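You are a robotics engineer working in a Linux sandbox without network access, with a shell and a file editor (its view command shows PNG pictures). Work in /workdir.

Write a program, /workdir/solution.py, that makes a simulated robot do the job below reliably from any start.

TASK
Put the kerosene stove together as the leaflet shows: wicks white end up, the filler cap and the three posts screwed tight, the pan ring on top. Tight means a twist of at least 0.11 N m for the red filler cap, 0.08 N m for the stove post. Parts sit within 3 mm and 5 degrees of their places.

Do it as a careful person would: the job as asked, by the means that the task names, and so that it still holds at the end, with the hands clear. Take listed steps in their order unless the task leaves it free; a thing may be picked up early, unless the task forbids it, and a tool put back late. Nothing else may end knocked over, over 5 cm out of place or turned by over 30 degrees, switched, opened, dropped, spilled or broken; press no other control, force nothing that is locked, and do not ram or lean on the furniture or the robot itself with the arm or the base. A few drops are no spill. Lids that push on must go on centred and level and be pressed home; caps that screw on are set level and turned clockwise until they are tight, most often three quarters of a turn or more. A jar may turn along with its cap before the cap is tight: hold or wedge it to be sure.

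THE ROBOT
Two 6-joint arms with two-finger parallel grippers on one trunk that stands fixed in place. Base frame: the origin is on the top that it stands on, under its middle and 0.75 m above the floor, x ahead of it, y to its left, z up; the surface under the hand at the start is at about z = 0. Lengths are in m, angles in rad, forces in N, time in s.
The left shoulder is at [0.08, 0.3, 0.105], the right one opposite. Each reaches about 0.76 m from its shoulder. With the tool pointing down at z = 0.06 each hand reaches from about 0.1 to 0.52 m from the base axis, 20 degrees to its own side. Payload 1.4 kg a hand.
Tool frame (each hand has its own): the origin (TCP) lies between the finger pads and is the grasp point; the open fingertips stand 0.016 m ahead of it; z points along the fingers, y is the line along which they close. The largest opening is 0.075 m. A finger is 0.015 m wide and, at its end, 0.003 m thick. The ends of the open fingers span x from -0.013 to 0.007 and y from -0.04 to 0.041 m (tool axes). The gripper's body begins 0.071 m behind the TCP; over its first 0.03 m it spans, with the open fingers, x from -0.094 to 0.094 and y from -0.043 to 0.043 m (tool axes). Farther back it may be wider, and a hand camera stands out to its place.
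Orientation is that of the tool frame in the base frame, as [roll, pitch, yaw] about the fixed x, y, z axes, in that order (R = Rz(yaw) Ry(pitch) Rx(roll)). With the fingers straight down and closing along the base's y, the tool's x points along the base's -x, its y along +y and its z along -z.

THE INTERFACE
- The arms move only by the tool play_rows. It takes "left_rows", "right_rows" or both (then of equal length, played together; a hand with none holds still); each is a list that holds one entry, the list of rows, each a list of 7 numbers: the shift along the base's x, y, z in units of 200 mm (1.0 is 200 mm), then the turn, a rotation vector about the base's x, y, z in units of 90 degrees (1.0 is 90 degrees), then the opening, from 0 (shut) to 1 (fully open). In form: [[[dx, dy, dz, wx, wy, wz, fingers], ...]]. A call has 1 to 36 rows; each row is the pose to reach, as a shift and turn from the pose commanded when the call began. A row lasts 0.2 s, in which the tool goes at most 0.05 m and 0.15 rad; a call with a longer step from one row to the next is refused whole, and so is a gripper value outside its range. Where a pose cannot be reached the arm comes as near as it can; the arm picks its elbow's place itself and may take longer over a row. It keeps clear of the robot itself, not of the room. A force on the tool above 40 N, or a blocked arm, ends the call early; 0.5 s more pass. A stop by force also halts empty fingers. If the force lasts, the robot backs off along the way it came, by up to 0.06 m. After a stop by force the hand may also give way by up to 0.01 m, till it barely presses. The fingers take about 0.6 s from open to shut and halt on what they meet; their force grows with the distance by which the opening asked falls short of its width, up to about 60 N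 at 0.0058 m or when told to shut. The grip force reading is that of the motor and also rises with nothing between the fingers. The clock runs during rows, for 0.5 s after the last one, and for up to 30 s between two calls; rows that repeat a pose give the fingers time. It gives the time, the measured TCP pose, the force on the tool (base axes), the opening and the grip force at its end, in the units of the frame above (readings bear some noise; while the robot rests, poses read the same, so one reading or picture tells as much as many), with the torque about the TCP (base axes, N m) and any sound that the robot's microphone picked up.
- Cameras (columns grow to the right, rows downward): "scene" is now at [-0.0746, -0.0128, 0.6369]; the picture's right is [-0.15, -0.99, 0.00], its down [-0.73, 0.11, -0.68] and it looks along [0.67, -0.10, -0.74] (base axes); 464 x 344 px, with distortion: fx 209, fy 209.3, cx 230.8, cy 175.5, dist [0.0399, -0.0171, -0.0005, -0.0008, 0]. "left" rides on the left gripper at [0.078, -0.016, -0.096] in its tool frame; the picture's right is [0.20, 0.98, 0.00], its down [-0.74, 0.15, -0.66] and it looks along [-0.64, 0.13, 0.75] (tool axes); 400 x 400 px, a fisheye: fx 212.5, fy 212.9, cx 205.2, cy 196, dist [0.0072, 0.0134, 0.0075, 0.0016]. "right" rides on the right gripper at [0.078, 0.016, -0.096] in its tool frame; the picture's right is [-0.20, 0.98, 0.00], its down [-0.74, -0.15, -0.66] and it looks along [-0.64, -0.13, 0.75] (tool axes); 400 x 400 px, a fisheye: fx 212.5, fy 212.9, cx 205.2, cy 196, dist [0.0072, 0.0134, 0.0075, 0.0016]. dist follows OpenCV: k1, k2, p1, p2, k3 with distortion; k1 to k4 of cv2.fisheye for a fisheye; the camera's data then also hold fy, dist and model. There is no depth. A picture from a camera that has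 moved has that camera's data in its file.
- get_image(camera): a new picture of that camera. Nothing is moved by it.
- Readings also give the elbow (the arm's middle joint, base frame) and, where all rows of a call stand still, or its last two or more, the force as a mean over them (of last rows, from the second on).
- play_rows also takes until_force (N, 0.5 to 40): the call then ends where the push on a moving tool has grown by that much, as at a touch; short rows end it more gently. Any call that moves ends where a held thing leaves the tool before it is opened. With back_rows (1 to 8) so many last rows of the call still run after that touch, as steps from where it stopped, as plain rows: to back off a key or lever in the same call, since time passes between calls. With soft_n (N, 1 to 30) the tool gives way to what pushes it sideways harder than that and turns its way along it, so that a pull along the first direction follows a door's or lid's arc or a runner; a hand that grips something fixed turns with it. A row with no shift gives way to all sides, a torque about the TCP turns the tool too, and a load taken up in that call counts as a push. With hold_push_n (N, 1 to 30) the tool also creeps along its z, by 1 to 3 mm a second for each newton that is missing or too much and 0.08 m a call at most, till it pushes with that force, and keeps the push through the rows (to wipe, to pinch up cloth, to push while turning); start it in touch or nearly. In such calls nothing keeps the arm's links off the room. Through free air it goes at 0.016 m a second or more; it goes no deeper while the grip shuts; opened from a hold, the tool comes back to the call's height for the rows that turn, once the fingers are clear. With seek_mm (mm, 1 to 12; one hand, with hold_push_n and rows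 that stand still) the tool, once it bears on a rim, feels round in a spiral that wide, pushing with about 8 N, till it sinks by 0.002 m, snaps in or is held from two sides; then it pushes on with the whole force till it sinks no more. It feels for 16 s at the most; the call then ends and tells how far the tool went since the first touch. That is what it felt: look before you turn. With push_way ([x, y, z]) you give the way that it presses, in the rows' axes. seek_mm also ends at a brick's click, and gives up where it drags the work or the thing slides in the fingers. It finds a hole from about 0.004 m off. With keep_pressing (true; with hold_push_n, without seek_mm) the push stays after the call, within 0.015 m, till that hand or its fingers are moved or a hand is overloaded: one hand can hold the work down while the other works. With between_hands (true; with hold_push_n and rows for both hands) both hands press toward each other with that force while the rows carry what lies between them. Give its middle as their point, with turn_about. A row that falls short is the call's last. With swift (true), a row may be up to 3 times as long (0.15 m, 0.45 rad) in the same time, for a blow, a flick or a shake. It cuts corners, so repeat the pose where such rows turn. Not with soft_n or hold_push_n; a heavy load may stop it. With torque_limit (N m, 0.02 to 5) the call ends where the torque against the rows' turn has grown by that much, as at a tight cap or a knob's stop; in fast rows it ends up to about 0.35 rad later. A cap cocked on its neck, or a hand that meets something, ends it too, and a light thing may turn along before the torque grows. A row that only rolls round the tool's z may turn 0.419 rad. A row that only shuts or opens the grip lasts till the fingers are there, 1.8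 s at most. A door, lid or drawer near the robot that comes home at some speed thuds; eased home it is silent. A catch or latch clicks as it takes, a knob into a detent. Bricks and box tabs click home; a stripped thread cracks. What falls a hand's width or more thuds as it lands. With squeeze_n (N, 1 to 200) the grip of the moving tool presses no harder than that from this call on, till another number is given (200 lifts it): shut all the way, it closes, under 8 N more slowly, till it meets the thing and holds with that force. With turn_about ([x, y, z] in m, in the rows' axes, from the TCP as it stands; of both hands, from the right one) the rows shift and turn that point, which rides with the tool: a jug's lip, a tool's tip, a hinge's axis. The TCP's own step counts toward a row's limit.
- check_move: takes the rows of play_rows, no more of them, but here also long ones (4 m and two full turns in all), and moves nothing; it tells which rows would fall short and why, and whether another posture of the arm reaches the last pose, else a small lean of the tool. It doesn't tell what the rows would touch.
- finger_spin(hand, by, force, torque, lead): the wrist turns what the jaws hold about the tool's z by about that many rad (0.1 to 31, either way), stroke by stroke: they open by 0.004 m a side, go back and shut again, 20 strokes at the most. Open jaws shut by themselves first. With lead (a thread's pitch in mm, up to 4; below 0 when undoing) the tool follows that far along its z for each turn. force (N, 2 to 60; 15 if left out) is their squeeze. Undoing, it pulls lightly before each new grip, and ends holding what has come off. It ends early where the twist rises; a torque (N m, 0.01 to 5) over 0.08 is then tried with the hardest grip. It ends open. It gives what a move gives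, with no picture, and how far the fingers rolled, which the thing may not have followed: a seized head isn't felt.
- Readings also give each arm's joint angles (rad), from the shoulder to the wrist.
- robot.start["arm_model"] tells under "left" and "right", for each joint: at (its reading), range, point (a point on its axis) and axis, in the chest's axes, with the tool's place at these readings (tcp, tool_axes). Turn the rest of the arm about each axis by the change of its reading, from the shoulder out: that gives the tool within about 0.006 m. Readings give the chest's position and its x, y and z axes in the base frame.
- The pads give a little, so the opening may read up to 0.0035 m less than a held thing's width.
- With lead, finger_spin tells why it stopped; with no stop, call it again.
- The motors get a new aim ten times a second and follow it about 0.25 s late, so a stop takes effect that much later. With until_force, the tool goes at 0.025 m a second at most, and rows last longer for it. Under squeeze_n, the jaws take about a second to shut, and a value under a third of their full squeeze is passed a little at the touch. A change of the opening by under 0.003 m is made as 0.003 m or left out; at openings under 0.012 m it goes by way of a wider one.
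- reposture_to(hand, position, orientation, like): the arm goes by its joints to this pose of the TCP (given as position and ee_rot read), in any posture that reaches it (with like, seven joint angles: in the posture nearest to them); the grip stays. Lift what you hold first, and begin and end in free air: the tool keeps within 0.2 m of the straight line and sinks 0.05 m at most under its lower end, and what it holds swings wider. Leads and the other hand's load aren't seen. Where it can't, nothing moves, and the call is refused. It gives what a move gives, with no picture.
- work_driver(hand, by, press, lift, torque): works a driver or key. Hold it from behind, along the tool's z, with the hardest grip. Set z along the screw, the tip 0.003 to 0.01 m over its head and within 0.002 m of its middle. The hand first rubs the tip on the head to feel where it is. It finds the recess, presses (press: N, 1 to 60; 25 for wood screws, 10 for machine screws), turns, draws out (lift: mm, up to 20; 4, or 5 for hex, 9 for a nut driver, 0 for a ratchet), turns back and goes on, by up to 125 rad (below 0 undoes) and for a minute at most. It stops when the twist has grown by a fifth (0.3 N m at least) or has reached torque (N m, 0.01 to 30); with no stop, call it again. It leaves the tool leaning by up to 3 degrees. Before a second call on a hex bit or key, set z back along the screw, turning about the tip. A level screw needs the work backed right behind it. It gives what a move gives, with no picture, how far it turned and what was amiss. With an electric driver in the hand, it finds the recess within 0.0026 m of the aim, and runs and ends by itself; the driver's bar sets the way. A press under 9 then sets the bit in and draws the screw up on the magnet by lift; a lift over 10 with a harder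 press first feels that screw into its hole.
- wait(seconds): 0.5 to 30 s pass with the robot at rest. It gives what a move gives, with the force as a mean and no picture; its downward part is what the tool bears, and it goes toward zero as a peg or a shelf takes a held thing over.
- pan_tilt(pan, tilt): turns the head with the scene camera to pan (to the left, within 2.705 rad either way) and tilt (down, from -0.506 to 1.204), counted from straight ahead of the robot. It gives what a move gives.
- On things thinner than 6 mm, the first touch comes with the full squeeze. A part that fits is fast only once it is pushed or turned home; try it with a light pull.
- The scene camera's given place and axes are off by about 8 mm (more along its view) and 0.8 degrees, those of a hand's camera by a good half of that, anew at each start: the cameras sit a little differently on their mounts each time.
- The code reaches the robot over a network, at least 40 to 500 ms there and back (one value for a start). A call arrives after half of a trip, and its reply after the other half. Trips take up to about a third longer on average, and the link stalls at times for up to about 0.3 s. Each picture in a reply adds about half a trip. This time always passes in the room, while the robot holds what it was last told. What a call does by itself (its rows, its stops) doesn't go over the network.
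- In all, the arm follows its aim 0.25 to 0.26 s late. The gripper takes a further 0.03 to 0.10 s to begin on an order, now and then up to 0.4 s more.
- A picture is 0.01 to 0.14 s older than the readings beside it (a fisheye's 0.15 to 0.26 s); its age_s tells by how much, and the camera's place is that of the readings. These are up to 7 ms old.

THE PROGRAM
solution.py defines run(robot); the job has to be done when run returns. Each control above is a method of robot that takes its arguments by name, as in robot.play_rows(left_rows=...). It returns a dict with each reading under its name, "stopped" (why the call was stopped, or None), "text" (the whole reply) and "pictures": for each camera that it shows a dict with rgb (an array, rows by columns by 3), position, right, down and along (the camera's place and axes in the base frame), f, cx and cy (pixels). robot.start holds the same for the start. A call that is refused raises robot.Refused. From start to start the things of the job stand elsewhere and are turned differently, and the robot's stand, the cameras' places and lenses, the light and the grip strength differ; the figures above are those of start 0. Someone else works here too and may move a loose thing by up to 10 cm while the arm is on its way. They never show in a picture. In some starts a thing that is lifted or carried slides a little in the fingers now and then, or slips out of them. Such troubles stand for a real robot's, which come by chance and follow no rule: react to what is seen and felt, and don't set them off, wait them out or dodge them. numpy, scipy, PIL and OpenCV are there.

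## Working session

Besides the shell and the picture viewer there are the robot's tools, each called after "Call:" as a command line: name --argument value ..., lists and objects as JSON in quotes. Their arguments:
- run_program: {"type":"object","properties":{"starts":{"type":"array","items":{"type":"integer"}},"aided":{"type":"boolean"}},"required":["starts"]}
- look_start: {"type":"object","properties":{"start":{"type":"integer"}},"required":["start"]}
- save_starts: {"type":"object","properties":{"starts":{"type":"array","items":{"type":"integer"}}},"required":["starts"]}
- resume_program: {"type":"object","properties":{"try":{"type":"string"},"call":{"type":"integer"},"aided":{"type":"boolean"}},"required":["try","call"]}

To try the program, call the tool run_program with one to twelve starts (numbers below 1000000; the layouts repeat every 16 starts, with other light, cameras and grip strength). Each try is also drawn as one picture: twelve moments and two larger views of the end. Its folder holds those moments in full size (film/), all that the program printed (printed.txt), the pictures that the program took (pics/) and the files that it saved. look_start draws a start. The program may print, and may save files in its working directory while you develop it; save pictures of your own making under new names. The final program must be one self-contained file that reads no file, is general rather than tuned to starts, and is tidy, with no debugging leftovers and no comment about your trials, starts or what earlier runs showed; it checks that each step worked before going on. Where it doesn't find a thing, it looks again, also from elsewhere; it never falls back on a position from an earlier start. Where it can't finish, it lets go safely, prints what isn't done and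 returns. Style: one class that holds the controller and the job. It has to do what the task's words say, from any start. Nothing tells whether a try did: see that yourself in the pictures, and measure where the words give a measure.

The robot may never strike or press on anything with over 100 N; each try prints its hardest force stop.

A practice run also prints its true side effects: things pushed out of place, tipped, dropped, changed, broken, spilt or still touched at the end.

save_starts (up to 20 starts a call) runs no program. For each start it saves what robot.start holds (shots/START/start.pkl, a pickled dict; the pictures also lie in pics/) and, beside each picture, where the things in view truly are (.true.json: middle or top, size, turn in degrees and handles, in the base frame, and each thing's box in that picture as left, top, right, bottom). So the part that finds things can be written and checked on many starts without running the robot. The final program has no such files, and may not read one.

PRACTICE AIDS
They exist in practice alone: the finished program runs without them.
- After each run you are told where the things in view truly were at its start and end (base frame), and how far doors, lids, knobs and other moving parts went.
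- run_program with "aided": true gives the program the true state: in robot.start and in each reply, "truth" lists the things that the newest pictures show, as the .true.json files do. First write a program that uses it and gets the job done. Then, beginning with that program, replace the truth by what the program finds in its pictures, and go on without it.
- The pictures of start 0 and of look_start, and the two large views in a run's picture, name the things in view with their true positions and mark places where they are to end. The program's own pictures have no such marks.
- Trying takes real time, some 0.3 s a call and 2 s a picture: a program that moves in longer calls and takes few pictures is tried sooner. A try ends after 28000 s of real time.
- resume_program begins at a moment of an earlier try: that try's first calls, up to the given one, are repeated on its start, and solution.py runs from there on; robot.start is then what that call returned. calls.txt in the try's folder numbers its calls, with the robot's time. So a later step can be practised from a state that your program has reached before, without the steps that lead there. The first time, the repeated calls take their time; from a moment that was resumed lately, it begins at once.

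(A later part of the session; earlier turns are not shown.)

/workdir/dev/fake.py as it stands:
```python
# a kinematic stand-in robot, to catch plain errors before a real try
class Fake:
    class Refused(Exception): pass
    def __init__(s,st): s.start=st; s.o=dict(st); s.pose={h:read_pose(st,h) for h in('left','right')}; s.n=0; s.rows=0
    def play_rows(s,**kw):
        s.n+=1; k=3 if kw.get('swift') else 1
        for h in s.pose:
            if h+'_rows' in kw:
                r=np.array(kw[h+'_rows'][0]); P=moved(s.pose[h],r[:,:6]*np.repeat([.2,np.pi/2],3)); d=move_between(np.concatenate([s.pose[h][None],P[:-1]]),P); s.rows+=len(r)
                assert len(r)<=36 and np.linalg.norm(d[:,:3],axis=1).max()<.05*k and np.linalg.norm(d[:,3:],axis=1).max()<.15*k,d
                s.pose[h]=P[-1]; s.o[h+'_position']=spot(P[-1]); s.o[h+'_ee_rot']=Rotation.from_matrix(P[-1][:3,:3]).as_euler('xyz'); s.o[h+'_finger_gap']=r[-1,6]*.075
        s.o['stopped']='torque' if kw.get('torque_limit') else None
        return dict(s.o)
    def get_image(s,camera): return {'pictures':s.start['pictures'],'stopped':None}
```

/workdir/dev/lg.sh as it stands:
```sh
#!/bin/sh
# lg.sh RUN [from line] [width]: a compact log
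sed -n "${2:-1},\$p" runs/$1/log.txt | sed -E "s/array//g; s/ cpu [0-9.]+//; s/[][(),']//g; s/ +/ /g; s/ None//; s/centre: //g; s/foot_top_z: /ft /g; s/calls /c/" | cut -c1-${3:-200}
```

```bash
cd /workdir && cat src/c_fit.py src/e_find.py
```

```text
# Matching outlines to pictures

def outline(body, view, spacing):
    """Points and directions along the edges that a body could show to a camera."""
    eye = within(body.pose, spot(view.pose))
    points, ways = [np.zeros((0, 3))], [np.zeros((0, 3))]

    def steps(length, middle, least):
        n = int(np.clip(length * view.focal[0] / np.linalg.norm(eye - middle) / spacing, least, 90))
        return (np.arange(n) + 0.5) / n

    def line(a, b):
        share = steps(np.linalg.norm(b - a), (a + b) / 2, 1)
        points.append(a + np.outer(share, b - a))
        ways.append(np.tile(unit(b - a), (len(share), 1)))

    for d in body.shape.drums:
        for key, z, r in (("b", d.z0, d.r0), ("t", d.z1, d.r1), ("j", d.z0, d.bore0), ("i", d.z1, d.bore1)):
            if key in d.edges:
                angle = 2 * np.pi * steps(2 * np.pi * r, [d.x, d.y, z], 8)
                points.append(polar(r, angle, z) + [d.x, d.y, 0])
                ways.append(polar(1, angle + np.pi / 2))
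        reach = np.hypot(eye[0] - d.x, eye[1] - d.y)
        if "s" in d.edges and reach > 1.1 * d.r0:
            for side in (-1, 1):
                angle = np.arctan2(eye[1] - d.y, eye[0] - d.x) + side * np.arccos(d.r0 / reach)
                line(polar(d.r0, angle, d.z0) + [d.x, d.y, 0], polar(d.r1, angle, d.z1) + [d.x, d.y, 0])
    for a, b in body.shape.lines:
        line(a, b)
    return placed(body.pose, np.vstack(points)), np.vstack(ways) @ body.pose[:3, :3].T


def hidden(points, eye, bodies, slack=0.0004):
    """Which points lie behind one of the bodies, seen from the eye."""
    out = np.zeros(len(points), bool)
    for body in bodies:
        x, y, z0, z1, outer, bore = body.shape.solids[:, :, None]
        start = within(body.pose, points)
        way = within(body.pose, eye) - start
        rise = np.where(np.abs(way[:, 2]) < 1e-6, 1e-6, way[:, 2])
        a, b = (z0 + slack - start[:, 2]) / rise, (z1 - slack - start[:, 2]) / rise
        first, last = np.maximum(np.minimum(a, b), 0), np.minimum(np.maximum(a, b), 1)
        px, py = start[:, 0] - x, start[:, 1] - y
        nearest = np.clip(-(px * way[:, 0] + py * way[:, 1]) / (way[:, 0] ** 2 + way[:, 1] ** 2 + 1e-12), first, last)
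        radius = [np.hypot(px + t * way[:, 0], py + t * way[:, 1]) for t in (nearest, first, last)]
        out |= ((first < last) & (radius[0] < outer - slack) & (np.maximum(*radius[1:]) > bore + slack)).any(0)
    return out


def shown(body, view, world, spacing=4.0):
    """The part of a body's outline that no body hides."""
    points, ways = outline(body, view, spacing)
    keep = ~hidden(points, spot(view.pose), [body] + [other for other in world if other is not body])
    return points[keep], ways[keep]


def across(view, points, ways):
    pixels = project(view, points)
    along = unit(project(view, points + 1e-4 * ways) - pixels)
    return pixels, np.stack([-along[..., 1], along[..., 0]], -1)


def agreement(view, points, ways, changes, blur):
    """How well an outline lies on the picture's edges after each of the given changes of pose."""
    field = cv2.GaussianBlur(view.grain, (0, 0), blur) * view.free[..., None]
    total = np.zeros(len(changes))
    for i in range(0, len(changes) if len(points) else 0, 1000):
        part = changes[i:i + 1000]
        pixels, n = across(view, placed(part, points), ways @ part[:, :3, :3].transpose(0, 2, 1))
        seen = sample(field, pixels)
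        total[i:i + 1000] = (seen[..., 0] * (n[..., 0] ** 2 - n[..., 1] ** 2) + 2 * seen[..., 1] * n[..., 0] * n[..., 1]).sum(1)
    return total


def support(body, poses, views, world, blur=1.0, spacing=4.0):
    """How well the views agree with a body in each of the trial poses."""
    changes = poses @ inverse(body.pose)
    return sum(agreement(view, *shown(body, view, world, spacing), changes, blur) for view in views)


def best_pose(body, poses, views, world, blur=1.0, spacing=4.0):
    return poses[support(body, poses, views, world, blur, spacing).argmax()]


def shared_edges(view, earlier):
    """For each pixel, how much of its edge an earlier picture of the same camera has too."""
    return np.clip((view.grain * earlier.grain).sum(2) / ((view.grain ** 2).sum(2) + 0.02), 0, 1)[..., None]


def best_camera(view, poses, bodies, world, blur=1.0, spacing=6.0):
    """That of the camera's trial poses from which the bodies agree best with its picture."""
    points, ways = map(np.vstack, zip(*[shown(body, view, world, spacing) for body in bodies]))
    return poses[agreement(view, points, ways, view.pose @ inverse(poses), blur).argmax()]


def nearest_edges(view, pixels, normals, reach):
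    """How far along its normal each outline point is from an edge in the picture, and that edge's strength."""
    steps = np.arange(-reach - 1, reach + 1.01, 0.25)
    side = np.c_[normals[:, 1], -normals[:, 0]]
    spots = pixels[:, None] + normals[:, None] * steps[:, None]
    profile = sum(sample(view.smooth, spots + k * side[:, None], cv2.INTER_CUBIC) for k in (-1.2, 0, 1.2)) / 3
    slope = np.linalg.norm(profile[:, 4:] - profile[:, :-4], axis=2)
    steps = steps[3:-3]
    peak = (slope[:, 1:-1] >= slope[:, :-2]) & (slope[:, 1:-1] > slope[:, 2:])
    best = (np.sqrt(slope[:, 1:-1]) * peak * np.exp(-(steps / reach) ** 2)).argmax(1)
    row = np.arange(len(pixels))
    a, b, c = slope[row, best], slope[row, best + 1], slope[row, best + 2]
    offset = steps[best] + 0.125 * np.clip((a - c) / np.minimum(a - 2 * b + c, -1e-6), -1, 1)
    return offset, b * peak[row, best]


def spread(shift=0.0, lean=0.0, rise=None, yaw=None):
    """The covariance of a move."""
    return np.diag([shift, shift, shift if rise is None else rise, lean, lean, lean if yaw is None else yaw]) ** 2 + 1e-12 * AXES


def fit(views, bodies, spreads, world, reaches, believed=None):
    """Moves cameras and bodies together, each within its spread, until the outlines lie on the pictures' edges.

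    Each body may also look a little thicker or thinner than it is. Each thing is left with the covariance of its
    pose (doubt) and the counts of its visible and matched outline points.
    """
    things = views + bodies
    stiffness = block_diag(*[block_diag(np.linalg.inv(covariance), 0.0003 ** -2) for covariance in spreads])
    total = np.zeros((len(things), 7))
    if believed is not None:
        total[-1, :6] = move_between(believed, bodies[-1].pose)
    for reach in reaches:
        slopes, gaps, weights = [np.zeros((0, len(things), 7))], [[]], [[]]
        for v, view in enumerate(views):
            for b, body in enumerate(bodies, len(views)):
                points, ways = shown(body, view, world)
                keep = in_sight(view, points)
                points = points[keep]
                outward = unit(within(body.pose, points) * [1, 1, 0]) @ body.pose[:3, :3].T * (body.kind != "tank")
                points = points + total[b, 6] * outward
                pixels, normals = across(view, points, ways[keep])
                gap, strength = nearest_edges(view, pixels, normals, reach)
                pull = np.stack([((project(view, points + 1e-5 * e) - pixels) * normals).sum(1) for e in np.eye(3)], 1) / 1e-5
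                slope = np.zeros((len(points), len(things), 7))
                slope[:, v, :6] = -np.c_[pull, np.cross(points - spot(view.pose), pull)]
                slope[:, b] = np.c_[pull, np.cross(points - spot(body.pose), pull), (pull * outward).sum(1)]
                slopes.append(slope)
                gaps.append(gap)
                weights.append(np.clip((strength - 3) / 10, 0, 1))
        slopes, gaps, weights = np.vstack(slopes).reshape(-1, total.size), np.concatenate(gaps), np.concatenate(weights)
        step = np.zeros(total.size)
        for k in range(6):
            trust = weights / (1 + ((gaps - slopes @ step) / (reach * (0.6 if k < 2 else 0.3))) ** 2) / 0.8 ** 2
            normal = (slopes.T * trust) @ slopes + stiffness
            step = np.linalg.solve(normal, (slopes.T * trust) @ gaps - stiffness @ total.ravel())
        total += step.reshape(-1, 7)
        for thing, move in zip(things, step.reshape(-1, 7)):
            thing.pose = moved(thing.pose, move[:6])
    good = (np.abs(gaps - slopes @ step) < 0.8) & (weights > 0.2)
    doubt = np.linalg.inv(normal)
    for i, thing in enumerate(things):
        own = slice(7 * i, 7 * i + 6)
        mine = slopes[:, own].any(1)
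        thing.doubt, thing.visible, thing.matched = doubt[own, own], mine.sum(), good[mine].sum()


def track(body, views, world, covariance):
    """Finds a body near its believed pose: tries many poses, closer and closer, then fits the best of them."""
    believed, root, best = body.pose, np.linalg.cholesky(covariance), np.zeros(6)
    spacing = np.clip(60 * np.sqrt(body.shape.radius * body.shape.height) + 2, 3, 7)
    scatter = np.random.default_rng(0).normal(size=(4, 4000, 6)) * np.linspace(0, 1, 4000)[:, None] ** 0.3
    for steps, scale, blur in zip(scatter, (2.5, 1.2, 0.5, 0.2), (1.8, 1.3, 1.0, 0.8)):
        trials = best + scale * steps
        poses = moved(believed, trials @ root.T)
        choice = (support(body, poses, views, world, blur, spacing) - 1.5 * np.log1p((trials ** 2).sum(1) / 3)).argmax()
        best, body.pose = trials[choice], poses[choice]
    fit(views, [body], [spread()] * len(views) + [covariance * max(1, best @ best / 6)], world, (2.5, 2, 1.5, 1.5), believed)


# Finding things

BOARD_LEVEL = 0.009
RACK_LEVEL = 0.027
SYMMETRY = {"post": 60 * DEG, "ring": 120 * DEG}


def board_grid(step):
    """Places on the work top within reach of the arms."""
    return grid((AXES[0], 0.27, step), (AXES[1], 0.52, step))[:, :3] + [0.37, 0, 0]


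def find_tank(view, yaw=0.0, span=np.pi):
    """The tank as the scene camera shows it: a green ring round a burner that isn't green."""
    red, green, blue = cv2.GaussianBlur(view.rgb, (0, 0), 1).transpose(2, 0, 1)
    paint = np.clip((green - 1.05 * red) / (green + 10) * 5, 0, 1) * (green > 0.85 * blue)
    places = board_grid(0.006) + BOARD_LEVEL * UP
    ring = np.linspace(0, 2 * np.pi, 24, endpoint=False)
    top, burner, beside = [sample(paint, project(view, places[:, None] + polar(r, ring, z))).mean(1)
                           for r, z in ((0.102, 0.058), (0.045, 0.1), (0.15, 0.03))]
    score = top - burner - beside
    if score.max() < 0.2:
        return None
    tank = make_body("tank", yawed(yaw, places[score.argmax()]))
    tank.pose = best_pose(tank, moved(tank.pose, grid((AXES[0], 0.016, 0.002), (AXES[1], 0.016, 0.002))), [view], [], 0.7, 2)
    tank.pose = best_yaw(tank, [view], span, 2)
    fit([view], [tank], [spread(), spread(0.005, rise=0.005, yaw=0.05)], [], (2, 1.5, 1.5))
    tank.pose[2, 3] = BOARD_LEVEL
    return tank


def best_yaw(body, views, span, spacing):
    trials = [make_body(body.kind, body.pose @ yawed(angle)) for angle in np.arange(-span, span, 2 * DEG)]
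    scores = [sum(agreement(view, *shown(trial, view, [], spacing), np.eye(4)[None], 0.7)[0] for view in views) for trial in trials]
    return trials[np.argmax(scores)].pose


def register(view, marks, world, span):
    """Corrects a camera's pose, which may be off by the given angle, by the tank and other marks; tells whether it could."""
    right, down = np.pad(view.pose[:3, :2].T, ((0, 0), (3, 0)))
    moves = grid((right, span, 0.5 * DEG), (down, span, 0.5 * DEG), (AXES[2], 0.1 * span, 0.01))
    spreads = [spread(0.2 * span, 0.5 * span)] + [spread()] * len(marks)
    view.pose = best_camera(view, moved(view.pose, moves), marks, world, 1.2)
    fit([view], marks, spreads, world, (5, 4, 3, 3, 2))
    round_tank = marks[0].pose @ yawed(np.arange(-2 * span, 2 * span, 0.5 * DEG)) @ inverse(marks[0].pose)
    view.pose = best_camera(view, round_tank @ view.pose, marks, world, 0.8, 3)
    fit([view], marks, spreads, world, (3, 2, 2, 1.5, 1.5))
    return view.matched > max(80, 0.5 * view.visible)


def scan(kind, views, world, places):
    """For each place, how well the views agree with an upright part there."""
    score = np.zeros(len(places))
    tiles = np.round(places[:, :2] / 0.08) @ [1, 100]
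    for tile in np.unique(tiles):
        mine = tiles == tile
        body = make_body(kind, make_pose(places[mine].mean(0)))
        count = 20
        for view in views:
            points, ways = shown(body, view, world, 5 + 70 * body.shape.radius)
            visible = in_sight(view, points).sum()
            if visible > 0.3 * len(points):
                score[mine] += agreement(view, points, ways, make_pose(places[mine] - spot(body.pose)), 1.5)
                count += visible
        score[mine] /= count ** 0.75
    return score


def white_tips(views, world, places):
    """For each place, how clearly the views show an upright wick there: a white end on a brass tube."""
    total, count = np.zeros(len(places)), 0.12 * len(views)
    for view in views:
        colour = np.log(view.smooth + 15)
        side = 0.0085 * unit(np.cross(places - spot(view.pose), UP))
        tip, tube, left, right = [sample(colour, project(view, places + z * UP + s * side)).T
                                  for z, s in ((0.058, 0), (0.044, 0), (0.058, -1), (0.058, 1))]
        contrast = np.min([tip[2] - tube[2], tip[2] - left[2], tip[2] - right[2], tube[0] - tube[2] - tip[0] + tip[2]], 0)
        seen = in_sight(view, places + 0.055 * UP) & ~hidden(places + 0.055 * UP, spot(view.pose), world)
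        total += seen * np.clip(contrast / 0.35, 0, 1)
        count += seen
    return total / count


def certainty(body, views, world):
    """How clearly the views show a part's outline where it is believed to be; over 0.4 or so, it is there."""
    visible = sum(in_sight(view, shown(body, view, world)[0]).sum() for view in views)
    return support(body, body.pose[None], views, world, 0.7)[0] / (visible + 10)


def refine(body, views, world, span):
    """Corrects the place of an upright part, which may be off by the given distance."""
    trials = moved(body.pose, grid((AXES[0], span, 0.001), (AXES[1], span, 0.001)))
    score = support(body, trials, views, world, 0.8, 3)
    if body.kind == "wick":
        score *= 0.2 + white_tips(views, [other for other in world if other is not body], spot(trials))
    body.pose = trials[score.argmax()]
    if body.kind in SYMMETRY:
        body.pose = best_yaw(body, views, SYMMETRY[body.kind] / 2, 3)
    fit(views, [body], [spread(0.001 * (len(views) > 1)) for _ in views] + [spread(0.003, rise=0, yaw=0.03)], world, (3, 2, 1.5))


def find_parts(kind, count, views, world):
    """Up to so many parts of a kind that stand on the board, or in the rack."""
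    size, racked = SHAPES[kind].radius, kind == "wick"
    places = board_grid(0.0025 if racked else 0.004) + (BOARD_LEVEL + RACK_LEVEL * racked) * UP
    places = places[distance_to([body for body in world if body.kind != "rack"], places + 0.01 * UP) > min(0.8 * size + 0.004, 0.05)]
    score = white_tips(views, world, places) if racked else scan(kind, views, world, places)
    found = []
    for _ in range(count + 3):
        body = make_body(kind, make_pose(places[score.argmax()]))
        score[np.linalg.norm(places - spot(body.pose), axis=1) < size + 0.018] = -1
        refine(body, [Data(**vars(view)) for view in views], world + found, 0.004)
        if (white_tips(views, world + found, spot(body.pose)[None])[0] if racked else certainty(body, views, world + found)) > 0.35:
            found.append(body)
        if len(found) == count:
            break
    return found


def calibrate(arm):
    """Finds an arm's errors from its sightings, the joint angles at which its camera's pose is known."""
    q, poses, doubts = map(np.array, zip(*arm.sightings))
    scales = np.linalg.inv(np.linalg.cholesky(doubts + spread(0.0006, 0.002)))

    def misfit(x):
        arm.errors = USUAL_ERRORS + x.reshape(4, 6) * ERROR_SPREAD
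        return np.r_[x, (scales @ move_between(eye_pose(arm, q), poses)[..., None]).ravel()]

    misfit(least_squares(misfit, np.zeros(24), loss="soft_l1", f_scale=2, ftol=1e-4).x)
```

```bash
cd /workdir && cat dev/harness.py dev/full.py dev/w.py dev/t_fake.py; ls runs; ls runs/012*; sort -k2 -n /tmp/mon.txt | head -5; head -20 /tmp/mon.txt
```

```text
# ---- dev harness (not part of the solution) ----
import pickle, time, os, glob, traceback
np.set_printoptions(precision=4, suppress=True, linewidth=170, legacy='1.25')
LOG = []
def say(*a):
    with open('log.txt', 'a') as f: __import__('builtins').print('[%d]' % Spy.count, *a, file=f)
class Spy:
    count = 0
    def __init__(s, robot): s.robot = robot; s.start = robot.start; s.Refused = robot.Refused; s.last = robot.start; s.truth = robot.start.get('truth')
    def __getattr__(s, name):
        def call(**kw):
            o = getattr(s.robot, name)(**kw); Spy.count += 1
            d = dict(o)
            if d.get('pictures'): d['pictures'] = {c: {**p, 'rgb': cv2.imencode('.png', np.asarray(p['rgb'], np.uint8))[1]} for c, p in d['pictures'].items()}
            with open('log.pkl', 'ab') as f: pickle.dump((Spy.count, name, kw, d), f)
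            LOG.append(name)
            if 'left_position' in o: s.last = o
            if o.get('truth'): s.truth = o['truth']
            odd = {k: o[k] for k in o if k not in s.start and k not in ('taken', 'truth') and 'joints allow' not in k and 'mean force' not in k or k == 'stopped' and o[k]}
            if odd: say('  !!', name, odd)
            return o
        return call
def checkpoint(b, name):
    pickle.dump((Spy.count, {k: v for k, v in b.__dict__.items() if k != 'robot'}), open(f'cp_{name}.pkl', 'wb')); say('checkpoint', name)
def restore(robot, path):
    b = StoveBuilder.__new__(StoveBuilder); Spy.count, d = pickle.load(open(path, 'rb')); b.__dict__.update(d); b.robot = robot
    for body in b.world() + [a.held for a in b.arms if a.held]: body.shape = SHAPES[body.kind]
    return b
def watch(name, after=None):
    f = getattr(StoveBuilder, name)
    def g(self, *a, **k):
        n, t = Spy.count, time.process_time(); r = f(self, *a, **k)
        say(name, 'calls', Spy.count - n, 'cpu %.1f' % (time.process_time() - t), after(self, r, *a, **k) if after else ''); return r
    setattr(StoveBuilder, name, g)
def mm(m): return (np.r_[m[:3] * 1000, m[3:] / DEG]).round(1)
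def run(robot):
    spy = Spy(robot); t = time.time(); pickle.dump(robot.start, open('log.pkl', 'wb'))
    try: experiment(spy)
    except Exception: say(traceback.format_exc()); print(traceback.format_exc()[-600:])
    finally:
        print('calls', Spy.count, 'pics', LOG.count('get_image'), 'real', round(time.time() - t), 'cpu', round(time.process_time()), 'MB', __import__('resource').getrusage(0).ru_maxrss // 1000)
NAMES = {'wick tube':'wick','wide pierced sleeve':'wide','narrow pierced sleeve':'narrow','black pan ring':'ring','heat shield':'shield','flame spreader':'spreader','red filler cap':'cap','stove post':'post'}
def START(): return int(os.getcwd().split('start')[-1].split('_')[0].split('/')[0])
def known_layout(b):
    B = lambda k, x, y, z=0.: make_body(k, b.tank.pose @ make_pose([x - .32, y, z]))
    b.loose = []; b.add_loose([B('cap', .365, .185), B('narrow', .255, -.245), B('wide', .27, -.355), B('shield', .385, .32), B('spreader', .23, -.165), B('ring', .44, -.275)] + [B('post', .487, y) for y in (.08, 0, -.08)] + [B('wick', .26, .17 + .042 * i, .027) for i in range(6)])
def part(b, kind): return [x for x in b.loose if x.kind == kind][0]
def tell(b, name):
    T = [t for t in b.robot.truth or [] if NAMES.get(t['name'], 'tank') == name and t['name'] in list(NAMES) + ['stove tank']]
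    say('   truth', name, [{k: v for k, v in t.items() if k not in ('name', 'size', 'box')} for t in T if np.hypot(t['centre'][0] - .32, t['centre'][1]) < .16])
VIEWS = []
def keep_views(b, tag, views, bodies):
    import copy
    VIEWS.append((Spy.count, tag, [Data(**{k: (v.astype(np.uint8) if k == 'rgb' else v) for k, v in w.__dict__.items() if k not in ('smooth', 'grain', 'arm')}) for w in views], [Data(kind=x.kind, pose=x.pose) for x in bodies], [Data(kind=x.kind, pose=x.pose) for x in b.world()]))
    with open('views.pkl', 'ab') as f: pickle.dump(VIEWS.pop(), f)
    return ''
def az(T): return round(yaw_of(T @ yawed(np.pi)) / DEG)
def rel(b, pose): return mm(move_between(np.eye(4), inverse(b.tank.pose) @ pose))
def truth_near(b, body):
    T = b.robot.truth or []; tank = [t for t in T if t['name'] == 'stove tank']
    T = [t for t in T if NAMES.get(t['name']) == body.kind]
    if not T or not tank: return ''
    c = np.array(tank[0]['centre'][:2]); t = min(T, key=lambda t: np.linalg.norm(t['centre'][:2] - c - within(b.tank.pose, spot(body.pose))[:2]))
    return 'TRUE', ((t['centre'][:2] - c) * 1000).round(), round(t['foot_top_z'][0] * 1000 - 9), 'tilt', t['tilt'], 'yaw', t['yaw'], 'tank', c, tank[0]['yaw']
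def standard_watches():
    G = globals(); R = []
    def wrap(name, after):
        f = G[name]
        def g(*a, **k):
            r = f(*a, **k); after(r, *a, **k); return r
        G[name] = g
    wrap('register', lambda r, view, *a: R.append('%s%d/%d' % ('' if r else 'UNSURE', view.matched, view.visible)))
    def regs(): out = 'reg ' + ' '.join(R[-4:]); R.clear(); return out
    C = []
    wrap('certainty', lambda r, body, views, world: C.append((r, views, body.pose)))
    G['print'] = lambda *a, **k: (say('PRINT', *a), __import__('builtins').print(*a, **k))
    watch('travel', lambda b, r, arm, goal: (arm.hand, mm(move_between(goal, tool_pose(arm)))[:3], 't', b.robot.last['time_s']))
    watch('glide', lambda b, r, arm, goal, *a, **k: (arm.hand, r, mm(move_between(goal, tool_pose(arm)))))
    watch('settle', lambda b, r, arm, goal, point, *a: mm(move_between(goal @ make_pose(point), tool_pose(arm) @ make_pose(point))))
    watch('set_fingers', lambda b, r, arm, *a, **k: (arm.hand, 'gap', arm.gap, b.robot.last[arm.hand + '_grasp_force']))
    watch('stroke', lambda b, r, P, end, level, *a, **k: (r[0], round(r[1] / DEG), 'gap', P.arm.gap, mm(move_between(b.tank.pose @ raised(P.site, level), tool_pose(P.arm) @ P.arm.grip))[:5], 't', b.robot.last['time_s']))
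    watch('survey', lambda b, r, v: [(x.kind, rel(b, x.pose)[:2]) for x in b.loose if x.kind != 'rack'])
    watch('look_for', lambda b, r, kind, p: [(x.kind, rel(b, x.pose)) for x in b.loose if x.kind == kind])
    watch('find_stove', lambda b, r: (mm(move_between(np.eye(4), b.tank.pose)), regs()))
    f = StoveBuilder.pick
    def pick(b, P):
        x = P.body; say('=== PICK', x.kind, P.arm.hand, 'score %.2f' % P.score, 'pitch %.0f' % (np.arccos(-P.grip[2, 2]) / DEG), 'az', az(x.pose @ P.turn @ P.grip), az(P.site @ P.grip), 'sweep', round(P.sweep / DEG), rel(b, x.pose)[:3], 't', b.robot.last['time_s']); C.clear()
        try: f(b, P)
        finally:
            if C: say('picked', 'cert %.2f' % C[-1][0], rel(b, x.pose), 'gap', P.arm.gap, truth_near(b, x)[:5], keep_views(b, 'pick', C[-1][1], [x]))
    StoveBuilder.pick = pick
    watch('find_held', lambda b, r, arm, *a: (regs(), [(v.matched, v.visible) for v in r], 'at', rel(b, arm.held.pose), 'pinch', mm(np.r_[within(arm.grip, PINCH), 0, 0, 0])[:3], truth_near(b, arm.held)[:5], keep_views(b, 'held', r, [arm.held])))
    watch('put', lambda b, r, P: ('t', b.robot.last['time_s']))
    g = StoveBuilder.check_seat
    def seat(b, P):
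        C.clear(); S = b.tank.pose @ raised(P.site, HOLDS[P.body.kind].seat)
        try: g(b, P)
        finally:
            if C: say('SEAT', P.body.kind, regs(), 'cert %.2f' % C[-1][0], mm(move_between(S, C[-1][2])), truth_near(b, P.body), 'mine', mm(move_between(np.eye(4), b.tank.pose))[[0, 1, 5]], 't', b.robot.last['time_s'], keep_views(b, 'seat', C[-1][1], [P.body]))
    StoveBuilder.check_seat = seat
    m = StoveBuilder.mount
    def mount(b, kind, site): checkpoint(b, 'step%d' % len(b.fitted)); m(b, kind, site)
    StoveBuilder.mount = mount
def experiment(robot):
    standard_watches(); StoveBuilder(robot).build()
import pickle,glob,time,sys,json,os
open('/workdir/tmp/all.py','w').write(''.join(open(_f).read() for _f in sorted(glob.glob('/workdir/src/[a-z]_*.py')))); exec(compile(open('/workdir/tmp/all.py').read(),'/workdir/tmp/all.py','exec'))
sys.path.insert(0,'/workdir/dev'); from mont import mont; from zoom import zoom
np.set_printoptions(precision=4,suppress=True,linewidth=170,legacy='1.25')
def start(i): return pickle.load(open(f'/workdir/shots/{i}/start.pkl','rb'))
def truth(i): return json.load(open(glob.glob(f'/workdir/shots/{i}/pics/*scene.true.json')[0]))['things']
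def draw(v,bodies,world=None,box=None,s=3,gamma=.65,spacing=3,mask=True,size=None):
    H,W=v.rgb.shape[:2]; x0,y0,x1,y1=[int(a) for a in (box or (0,0,W,H))]; x0=max(x0,0);y0=max(y0,0)
    if size: s=size/(x1-x0)
    z=zoom(v.rgb.astype(np.uint8),x0,y0,x1,y1,s,gamma,0); C=[(255,0,255),(0,255,255),(255,255,0),(255,0,0),(0,80,255)]
    for i,b in enumerate(bodies):
        P=shown(b,v,world or bodies,spacing)[0]
        if not len(P): continue
        for u,w in project(v,P[in_sight(v,P)] if mask else P): cv2.circle(z,(int((u-x0+.5)*s*16-8),int((w-y0+.5)*s*16-8)),13,C[i%5],-1,cv2.LINE_AA,4)
    return z
def around(v,p,r=50):
    u,w=project(v,np.array(p)); u=int(np.clip(u,r,v.rgb.shape[1]-r)); w=int(np.clip(w,r,v.rgb.shape[0]-r)); return (u-r,w-r,u+r,w+r)

def lastrun(k=-1): return sorted(glob.glob('/workdir/runs/*'),key=lambda p:(int(os.path.basename(p).split('_')[0]),os.path.getmtime(p)))[k]
def mm(m): return (np.r_[m[:3] * 1000, m[3:] / DEG]).round(1)
def show(ims,cols=3,labels=None): mont(ims,'/workdir/tmp/a.png',cols,labels=labels)
def stream(path):
    with open(path,'rb') as f:
        while True:
            try: yield pickle.load(f)
            except EOFError: return
def load(run): return [(n,tag,views,[make_body(x.kind,x.pose) for x in bodies],[make_body(x.kind,x.pose) for x in world]) for n,tag,views,bodies,world in stream(f'/workdir/runs/{run}/views.pkl')]
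def load_log(run):
    L=list(stream(f'/workdir/runs/{run}/log.pkl'))
    if len(L)==1 and isinstance(L[0],tuple): return L[0]
    for l in L[1:]:
        for p in (l[3].get('pictures') or {}).values(): p['rgb']=cv2.imdecode(p['rgb'],1)
    return L[0],L[1:]
def revive(v):
    w=make_view(dict(rgb=v.rgb,right=v.pose[:3,0],down=v.pose[:3,1],along=v.pose[:3,2],position=spot(v.pose),f=v.focal[0],fy=v.focal[1],cx=v.centre[0],cy=v.centre[1],dist=v.dist,model='fisheye' if v.fisheye else ''))
    w.free=v.free.copy(); return w
NAMES = {'wick tube':'wick','wide pierced sleeve':'wide','narrow pierced sleeve':'narrow','black pan ring':'ring','heat shield':'shield','flame spreader':'spreader','red filler cap':'cap','stove post':'post','stove tank':'tank'}
def builder(run,cp='step0'):
    b=StoveBuilder.__new__(StoveBuilder); n,d=pickle.load(open(f'/workdir/runs/{run}/cp_{cp}.pkl','rb')); b.__dict__.update(d); return b
def all_views(run,upto=1e9,since=0):
    """every hand picture of a run as (call, view), posed by the calibrated arms"""
    b=builder(run); st,LOG=load_log(run); out=[]
    for a in b.arms: a.q=a.rest
    for n,name,kw,o in LOG:
        if n>upto: break
        if 'left_position' in o:
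            for a in b.arms: a.q=joints_for(a,read_pose(o,a.hand),a.q,as_read=True)[0]; a.gap=o[a.hand+'_finger_gap']
        if name=='get_image' and kw['camera']!='scene' and n>=since:
            b.robot=Data(get_image=lambda camera:o); v=b.look(b.arms[kw['camera']=='right']); v.truth=o.get('truth'); v.tool=[tool_pose(a) for a in b.arms]; out.append((n,v))
    return b,st,out
def true_bodies(b,things):
    T=[t for t in things if t['name']=='stove tank'][0]; base=b.tank.pose@make_pose([-T['centre'][0],-T['centre'][1],-.009])
    return [make_body(NAMES[t['name']],base@yawed((t['yaw']+90)*DEG,[*t['centre'][:2],t['foot_top_z'][0]])) for t in things if t['name'] in NAMES and t['name']!='stove tank']
def scatter(series,xr,yr,title='',size=260,step=(10,5),line=False):
    im=np.full((size,size,3),255,np.uint8); X=lambda x:int((x-xr[0])/(xr[1]-xr[0])*size); Y=lambda y:int(size-(y-yr[0])/(yr[1]-yr[0])*size)
    for x in np.arange(np.ceil(xr[0]/step[0])*step[0],xr[1],step[0]): cv2.line(im,(X(x),0),(X(x),size),(120,)*3 if abs(x)<1e-9 else (225,)*3)
    for y in np.arange(np.ceil(yr[0]/step[1])*step[1],yr[1],step[1]): cv2.line(im,(0,Y(y)),(size,Y(y)),(120,)*3 if abs(y)<1e-9 else (225,)*3)
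    for s,c in zip(series,[(200,0,0),(0,0,220),(0,150,0),(200,120,0),(150,0,150),(0,150,150)]):
        for x,y in s: cv2.circle(im,(X(x),Y(y)),2,c,-1)
    cv2.putText(im,title,(25,12),0,.4,(0,0,0)); cv2.rectangle(im,(0,0),(size-1,size-1),(0,0,0)); return im
import sys,os,pickle
n=int(sys.argv[1]); d=f'/workdir/tmp/f/start{n}'; os.makedirs(d,exist_ok=True); os.chdir(d); os.system('rm -f log.txt *.pkl')
exec(compile(open('/workdir/solution.py').read(),'/workdir/solution.py','exec')); exec(open('/workdir/dev/fake.py').read())
def register(view,*a): view.doubt=spread(.001,.002); view.matched=view.visible=100; return True
def track(body,views,*a):
    for x in [body]+views: x.doubt=spread(.001,.002); x.matched=x.visible=100
def certainty(*a): return .9
StoveBuilder.grips=lambda *a:True
StoveBuilder.survey=lambda b,v:known_layout(b)
F=Fake(pickle.load(open(f'/workdir/shots/{n}/start.pkl','rb'))); run(F); print('rows',F.rows)
002_start1
003_start1
004_start2
004_start3
004_start5
005_start2
006_start2
007_start2
008_start2
008_start3
008_start5
008_start6
009_start1
010_start1
011_start2
011_start3
011_start5
011_start6
012_start0
012_start10
012_start11
012_start12
012_start15
012_start4
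012_start7
012_start9
runs/012_start0:
calls.txt
cp_step0.pkl
film
film.png
log.pkl
log.txt
pics
printed.txt
solution.py
views.pkl

runs/012_start10:
calls.txt
cp_step0.pkl
cp_step1.pkl
cp_step10.pkl
cp_step11.pkl
cp_step2.pkl
cp_step3.pkl
cp_step4.pkl
cp_step5.pkl
cp_step6.pkl
cp_step7.pkl
cp_step8.pkl
cp_step9.pkl
film
film.png
log.pkl
log.txt
pics
printed.txt
solution.py
views.pkl

runs/012_start11:
calls.txt
cp_step0.pkl
cp_step1.pkl
cp_step10.pkl
cp_step11.pkl
cp_step12.pkl
cp_step13.pkl
cp_step14.pkl
cp_step2.pkl
cp_step3.pkl
cp_step4.pkl
cp_step5.pkl
cp_step6.pkl
cp_step7.pkl
cp_step8.pkl
cp_step9.pkl
film
film.png
log.pkl
log.txt
pics
printed.txt
solution.py
views.pkl

runs/012_start12:
calls.txt
cp_step0.pkl
film
film.png
log.pkl
log.txt
pics
printed.txt
solution.py
views.pkl

runs/012_start15:
calls.txt
cp_step0.pkl
cp_step1.pkl
cp_step10.pkl
cp_step11.pkl
cp_step2.pkl
cp_step3.pkl
cp_step4.pkl
cp_step5.pkl
cp_step6.pkl
cp_step7.pkl
cp_step8.pkl
cp_step9.pkl
film
film.png
log.pkl
log.txt
pics
printed.txt
solution.py
views.pkl

runs/012_start4:
calls.txt
cp_step0.pkl
film
film.png
log.pkl
log.txt
pics
printed.txt
solution.py
views.pkl

runs/012_start7:
calls.txt
cp_step0.pkl
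cp_step1.pkl
cp_step10.pkl
cp_step11.pkl
cp_step2.pkl
cp_step3.pkl
cp_step4.pkl
cp_step5.pkl
cp_step6.pkl
cp_step7.pkl
cp_step8.pkl
cp_step9.pkl
film
film.png
log.pkl
log.txt
pics
printed.txt
solution.py
views.pkl

runs/012_start9:
calls.txt
cp_step0.pkl
film
film.png
log.pkl
log.txt
pics
printed.txt
solution.py
views.pkl
0.00 0.00 0.03 2/126 4522
13:35:41
13:37:41
13:39:41
13:41:41
13:35:41
Mem:            3984         368        2113          13        1741        3616
root         1  0.2  0.3  65304 13192 ?        S<Ll 10:47   0:22 /process_api --firecracker-init --addr 0.0.0.0:2024 --max-ws-buff
0.88 0.47 0.20 2/127 3967
13:37:41
Mem:            3984         355        2633          13        1231        3629
root         1  0.2  0.3  65304 13192 ?        S<Ll 10:47   0:22 /process_api --firecracker-init --addr 0.0.0.0:2024 --max-ws-buff
0.45 0.46 0.23 2/128 4034
13:39:41
Mem:            3984         620        2895          13         699        3363
0.06 0.31 0.19 2/148 4079
13:41:41
Mem:            3984        1479        2182          13         553        2505
2.16 0.72 0.34 7/168 4124
```

```bash
cd /workdir && grep Mem /tmp/mon.txt | awk '{print $3,$7}' | sort -n | tail -2; dev/lg.sh 012_start0 14 170 | head -70
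```

```text
1335 2649
1479 2505
25 travel c1 right -1.6 1.3 2.7 t 58.1
26 survey c0 ring 119.1 -274. shield 63.1 320. wide -49.3 -353.9 narrow -64.9 -244.9 spreader -89.8 -164.7 post 166.8 79.6 post 166.7 -0.3 post 166.2 -80.4 cap 45.1 184.5
26 checkpoint step0
26 === PICK cap right score -1.46 pitch 32 az 30 0 sweep 60 45.1 184.5 -0. t 58.1
27 travel c1 right -0.3 -1.3 0.8 t 87.7
29 glide c1 right True 0.7 -0.7 2.8 0. 0.1 -0.1
29 settle c0 0.7 -0.7 4.8 0. 0.1 -0.1
30 set_fingers c1 right gap 0.0287 34.9
31 glide c1 right True -0.7 -0.5 -10.2 -0.9 0.6 -0. 
31 picked cert 0.69 42.8 183.3 -0.5 -0. -0. 30.8 gap 0.0287 TRUE 45. 182. 34 tilt 1 
32 !! play_rows {left hand out of reach approached as far as the arm can: row 20 row 20: the arm would meet the other arm; short by 0.024 m and 0.052 rad}
33 PRINT the left hand was stopped on its way; trying again
34 glide c1 right True 0. -0.9 0.2 0. -0. 0. 
35 !! play_rows {left hand out of reach approached as far as the arm can: row 2 row 2: the arm would meet the other arm; short by 0.005 m and 0.017 rad}
36 PRINT the left hand was stopped on its way; trying again
37 !! play_rows {right hand out of reach approached as far as the arm can: row 3 row 3: the arm would meet the other arm; short by 0.004 m and 0.0 rad}
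38 glide c2 right False 0.8 0.3 -27.8 0.3 -0.2 0. 
39 travel c1 left 0.6 1.2 -3.1 t 116.0
40 travel c1 right -0.5 0. 1.7 t 121.0
42 find_stove c4 327.2 -59.7 9. 0. 0. -0.8 reg 226/268 276/332 210/259 323/380
43 travel c1 right -3.1 -3.9 -3.9 t 127.2
44 glide c1 right True -0.3 0.5 2.3 0.3 0.1 -0.2
45 set_fingers c1 right gap 0.0477 0.0
46 glide c1 right True 0.6 -0.3 -10.9 -0.6 0.5 0. 
46 === PICK cap right score -1.44 pitch 32 az 30 0 sweep 60 42.7 183.7 -0.5 t 134.8
47 travel c1 right 0.9 -0.2 -6.9 t 137.3
49 glide c1 right True 0.8 0.8 3. 0.2 -0.1 -0.1
49 settle c0 0.9 0.8 5. 0.2 -0.1 -0.1
50 set_fingers c1 right gap 0.0287 35.9
51 glide c1 right True -0.6 -0.5 -9.8 -0.9 0.6 -0. 
51 picked cert 0.70 44.2 184.6 -0.5 -0. 0. 30.8 gap 0.0287 TRUE 44. 184. 34 tilt 1 
52 !! play_rows {left hand out of reach approached as far as the arm can: row 16 row 16: the arm would meet the other arm; short by 0.012 m and 0.035 rad}
52 PRINT Stopped: it found no way there; nothing moved. Not fitted: filler cap wick wick wick wick wick wick narrow sleeve wide sleeve flame spreader post post post heat 
53 !! play_rows {left hand out of reach approached as far as the arm can: row 1 row 1: the arm would meet the other arm; short by 0.027 m and 0.122 rad}
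53 PRINT it found no way there; nothing moved
54 travel c1 right 0.3 -0.6 1.3 t 156.7
54 PRINT c54 pics 16 real 380 MB 319
```

```bash
cd /workdir && cat dev/t_plan.py; cat dev/fake.py; for s in 4 7 9 10 11 12 15; do echo "== $s"; grep -a "PICK" runs/012_start$s/log.txt | sed -E 's/[][(),]//g; s/ +/ /g' | cut -c1-120 | head -19; done | head -90
```

```text
exec(open('/workdir/dev/w.py').read()); exec(open('/workdir/dev/fake.py').read())
for n in [int(a) for a in sys.argv[1:]]:
    b=StoveBuilder(Fake(start(n))); T=truth(n); tk=[t for t in T if t['name']=='stove tank'][0]['centre']; b.tank=make_body('tank',make_pose([*tk[:2],.009]))
    B = lambda k, x, y, z=0.: make_body(k, b.tank.pose @ make_pose([x - .32, y, z]))
    b.add_loose([B('cap', .365, .185), B('narrow', .255, -.245), B('wide', .27, -.355), B('shield', .385, .32), B('spreader', .23, -.165), B('ring', .44, -.275)] + [B('post', .487, y) for y in (.08, 0, -.08)] + [B('wick', .26, .17 + .042 * i, .027) for i in range(6)])
    print('layout',n,tk)
    for kind,p in STEPS:
        t=time.time(); site=make_pose(p*[1,1,0]); P=max([b.plan(a,x,site) for a in b.arms for x in b.loose if x.kind==kind],key=lambda p:p.score); x=P.body
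        az=lambda T:round(yaw_of(T@yawed(np.pi))/DEG)
        print('  %-8s %-5s %5.2f pitch %2.0f az %4d -> %4d sweep %3.0f'%(kind,P.arm.hand,P.score,np.arccos(-P.grip[2,2])/DEG,az(x.pose@P.turn@P.grip),az(P.site@P.grip),P.sweep/DEG),spot(x.pose)[:2].round(2),'%.1fs'%(time.time()-t))
        b.loose=[y for y in b.loose if y is not x]; x.pose=b.tank.pose@raised(P.site,HOLDS[kind].seat); b.fitted.append(x)
# a kinematic stand-in robot, to catch plain errors before a real try
class Fake:
    class Refused(Exception): pass
    def __init__(s,st): s.start=st; s.o=dict(st); s.pose={h:read_pose(st,h) for h in('left','right')}; s.n=0; s.rows=0
    def play_rows(s,**kw):
        s.n+=1; k=3 if kw.get('swift') else 1
        for h in s.pose:
            if h+'_rows' in kw:
                r=np.array(kw[h+'_rows'][0]); P=moved(s.pose[h],r[:,:6]*np.repeat([.2,np.pi/2],3)); d=move_between(np.concatenate([s.pose[h][None],P[:-1]]),P); s.rows+=len(r)
                assert len(r)<=36 and np.linalg.norm(d[:,:3],axis=1).max()<.05*k and np.linalg.norm(d[:,3:],axis=1).max()<.15*k,d
                s.pose[h]=P[-1]; s.o[h+'_position']=spot(P[-1]); s.o[h+'_ee_rot']=Rotation.from_matrix(P[-1][:3,:3]).as_euler('xyz'); s.o[h+'_finger_gap']=r[-1,6]*.075
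        s.o['stopped']='torque' if kw.get('torque_limit') else None
        return dict(s.o)
    def get_image(s,camera): return {'pictures':s.start['pictures'],'stopped':None}
== 4
26 === PICK cap right score -1.50 pitch 32 az 30 0 sweep 60 45. 184.7 -0. t 51.8
34 === PICK cap right score -1.51 pitch 32 az 30 0 sweep 60 46. 184.8 -0. t 92.9
52 === PICK cap right score -1.51 pitch 32 az 30 0 sweep 60 44.1 185.5 -0.2 t 137.2
172 === PICK cap left score -2.90 pitch 32 az 30 -30 sweep 120 -74. 163.7 -0. t 500.5
== 7
26 === PICK cap left score -1.21 pitch 32 az 20 0 sweep 60 45.1 184.7 -0. t 56.1
94 === PICK wick left score 1.84 pitch 25 az 20 -60 sweep 0 -60.4 379.7 27. t 295.3
120 === PICK wick left score 1.82 pitch 30 az -20 -10 sweep 0 -59.3 211.2 27. t 342.4
147 === PICK wick left score 1.70 pitch 30 az -30 -100 sweep 0 -59.2 169.5 27. t 388.0
178 === PICK wick left score 1.58 pitch 30 az 10 -90 sweep 0 -59.8 295.6 27. t 437.5
211 === PICK wick left score 1.73 pitch 30 az 20 -10 sweep 0 -61. 336.9 27. t 489.6
245 === PICK wick left score 1.85 pitch 20 az -10 -60 sweep 0 -59.8 252.3 27. t 545.1
283 === PICK narrow right score 2.00 pitch 34 az 0 50 sweep 0 -63.1 -245.9 -0. t 599.6
311 === PICK wide right score 1.54 pitch 45 az -20 60 sweep 0 -48.1 -355. -0. t 645.8
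336 === PICK spreader right score 1.75 pitch 34 az 30 50 sweep 0 -88.8 -165.5 -0. t 692.4
362 === PICK post left score 1.00 pitch 35 az -57 -40 sweep 60 167.4 79.2 -0. t 737.4
443 === PICK post right score 1.16 pitch 42 az 58 60 sweep 120 166. -82.6 -0. t 999.0
== 9
26 === PICK cap left score -1.11 pitch 32 az 20 0 sweep 60 45.2 184.8 -0. t 54.3
== 10
26 === PICK cap left score -1.22 pitch 32 az 20 0 sweep 60 45. 184.6 -0. t 54.2
95 === PICK wick left score 1.84 pitch 25 az 20 -60 sweep 0 -60. 380.6 27. t 289.4
124 === PICK wick left score 1.82 pitch 30 az -20 -10 sweep 0 -60.4 211.2 27. t 337.8
146 === PICK wick left score 1.69 pitch 30 az -30 -100 sweep 0 -60.1 169.6 27. t 377.0
170 === PICK wick left score 1.58 pitch 30 az 20 -90 sweep 0 -60.7 337.8 27. t 418.7
198 === PICK wick left score 1.73 pitch 30 az 10 -10 sweep 0 -62.2 294.8 27. t 464.3
222 === PICK wick left score 1.85 pitch 20 az -10 -60 sweep 0 -60.3 253.2 27. t 508.2
251 === PICK narrow right score 1.99 pitch 34 az -10 50 sweep 0 -64.2 -245.2 -0. t 552.0
276 === PICK wide right score 1.54 pitch 45 az -20 50 sweep 0 -48.6 -355.1 -0. t 594.0
411 === PICK wide right score 1.54 pitch 45 az -20 50 sweep 0 -48. -356.3 0.5 t 805.9
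545 === PICK wide right score 1.54 pitch 45 az -20 50 sweep 0 -50.4 -356.6 0.5 t 1017.5
569 === PICK spreader right score 1.74 pitch 34 az 20 50 sweep 0 -89.3 -166.1 -0. t 1060.2
593 === PICK post left score 1.01 pitch 35 az -57 -40 sweep 60 166.7 79. -0. t 1102.6
683 === PICK post right score 1.17 pitch 42 az 59 60 sweep 120 166.7 -81.7 -0. t 1382.8
== 11
26 === PICK cap left score -1.85 pitch 32 az 20 -30 sweep 120 45.1 184.5 -0. t 52.7
38 === PICK cap left score -1.74 pitch 32 az -20 -30 sweep 120 135.5 156.8 -0. t 100.2
89 === PICK wick left score 1.85 pitch 20 az -30 -60 sweep 0 -56.7 171.2 27. t 266.3
111 === PICK wick left score 1.78 pitch 25 az -10 -10 sweep 0 -57.7 211.8 27. t 304.6
137 === PICK wick left score 1.76 pitch 30 az 60 -110 sweep 0 -59.5 380.1 27. t 344.4
169 === PICK wick left score 1.61 pitch 30 az 10 -100 sweep 0 -58.9 253.3 27. t 394.2
193 === PICK wick left score 1.64 pitch 25 az 30 -20 sweep 0 -60.3 294.6 27. t 435.7
214 === PICK wick left score 1.83 pitch 20 az 40 -60 sweep 0 -60.5 337.2 27. t 475.6
244 === PICK narrow right score 1.96 pitch 28 az -10 50 sweep 0 -62.1 -245.9 0. t 519.9
268 === PICK wide right score 1.53 pitch 39 az -30 60 sweep 0 -47.9 -355.8 -0. t 558.4
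293 === PICK spreader right score 1.74 pitch 34 az 20 50 sweep 0 -88.2 -166.5 -0. t 601.8
327 === PICK post left score 1.16 pitch 42 az -57 -50 sweep 120 167.5 78.8 -0. t 646.8
385 === PICK post left score 1.02 pitch 42 az -63 -60 sweep 120 167. -7.1 0. t 830.8
443 === PICK post right score 0.96 pitch 35 az 58 50 sweep 60 165.6 -81.6 -0. t 1024.2
529 === PICK shield left score -0.58 pitch 46 az -10 -60 sweep 0 62.1 318.8 0. t 1283.3
552 === PICK ring right score 1.80 pitch 40 az 60 60 sweep 0 120.8 -274.7 -0. t 1326.2
== 12
26 === PICK cap left score -1.00 pitch 32 az 20 0 sweep 60 45.1 184.6 -0. t 56.0
== 15
26 === PICK cap left score -1.84 pitch 32 az 20 -30 sweep 120 45.1 185. -0. t 54.3
95 === PICK wick left score 1.86 pitch 20 az -40 -60 sweep 0 -59.5 169.6 27. t 314.9
117 === PICK wick left score 1.80 pitch 25 az 50 -10 sweep 0 -61.5 380.1 27. t 353.4
150 === PICK wick left score 1.78 pitch 30 az -10 -110 sweep 0 -62.1 209.5 27. t 403.2
182 === PICK wick left score 1.61 pitch 30 az 10 -100 sweep 0 -60.4 252.3 27. t 454.2
238 === PICK wick left score 1.69 pitch 30 az 30 -10 sweep 0 -61.1 294.9 27. t 527.4
263 === PICK wick left score 1.83 pitch 20 az 40 -60 sweep 0 -62.3 336.3 27. t 572.2
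308 === PICK narrow right score 1.96 pitch 28 az -10 50 sweep 0 -63. -247.9 0. t 633.0
329 === PICK wide right score 1.53 pitch 39 az -30 60 sweep 0 -46.7 -355.2 -0. t 670.2
352 === PICK spreader right score 1.74 pitch 34 az 20 60 sweep 0 -88.6 -166.5 -0. t 712.8
379 === PICK post left score 1.07 pitch 42 az -57 -50 sweep 120 165.9 80.9 -0. t 754.9
436 === PICK post right score 0.96 pitch 42 az 56 70 sweep 60 164.4 -84.7 -0. t 942.7
563 === PICK post right score 0.90 pitch 42 az 24 70 sweep 60 149.5 -51.8 -0. t 1345.2
575 === PICK post right score 0.73 pitch 42 az 58 70 sweep 60 166.2 -0.1 -0. t 1369.6
654 === PICK post left score 1.18 pitch 42 az -74 -60 sweep 120 167. 0.2 0. t 1498.3
669 === PICK post right score 1.09 pitch 42 az -2 60 sweep 120 361.7 -221.5 0. t 1528.1
```

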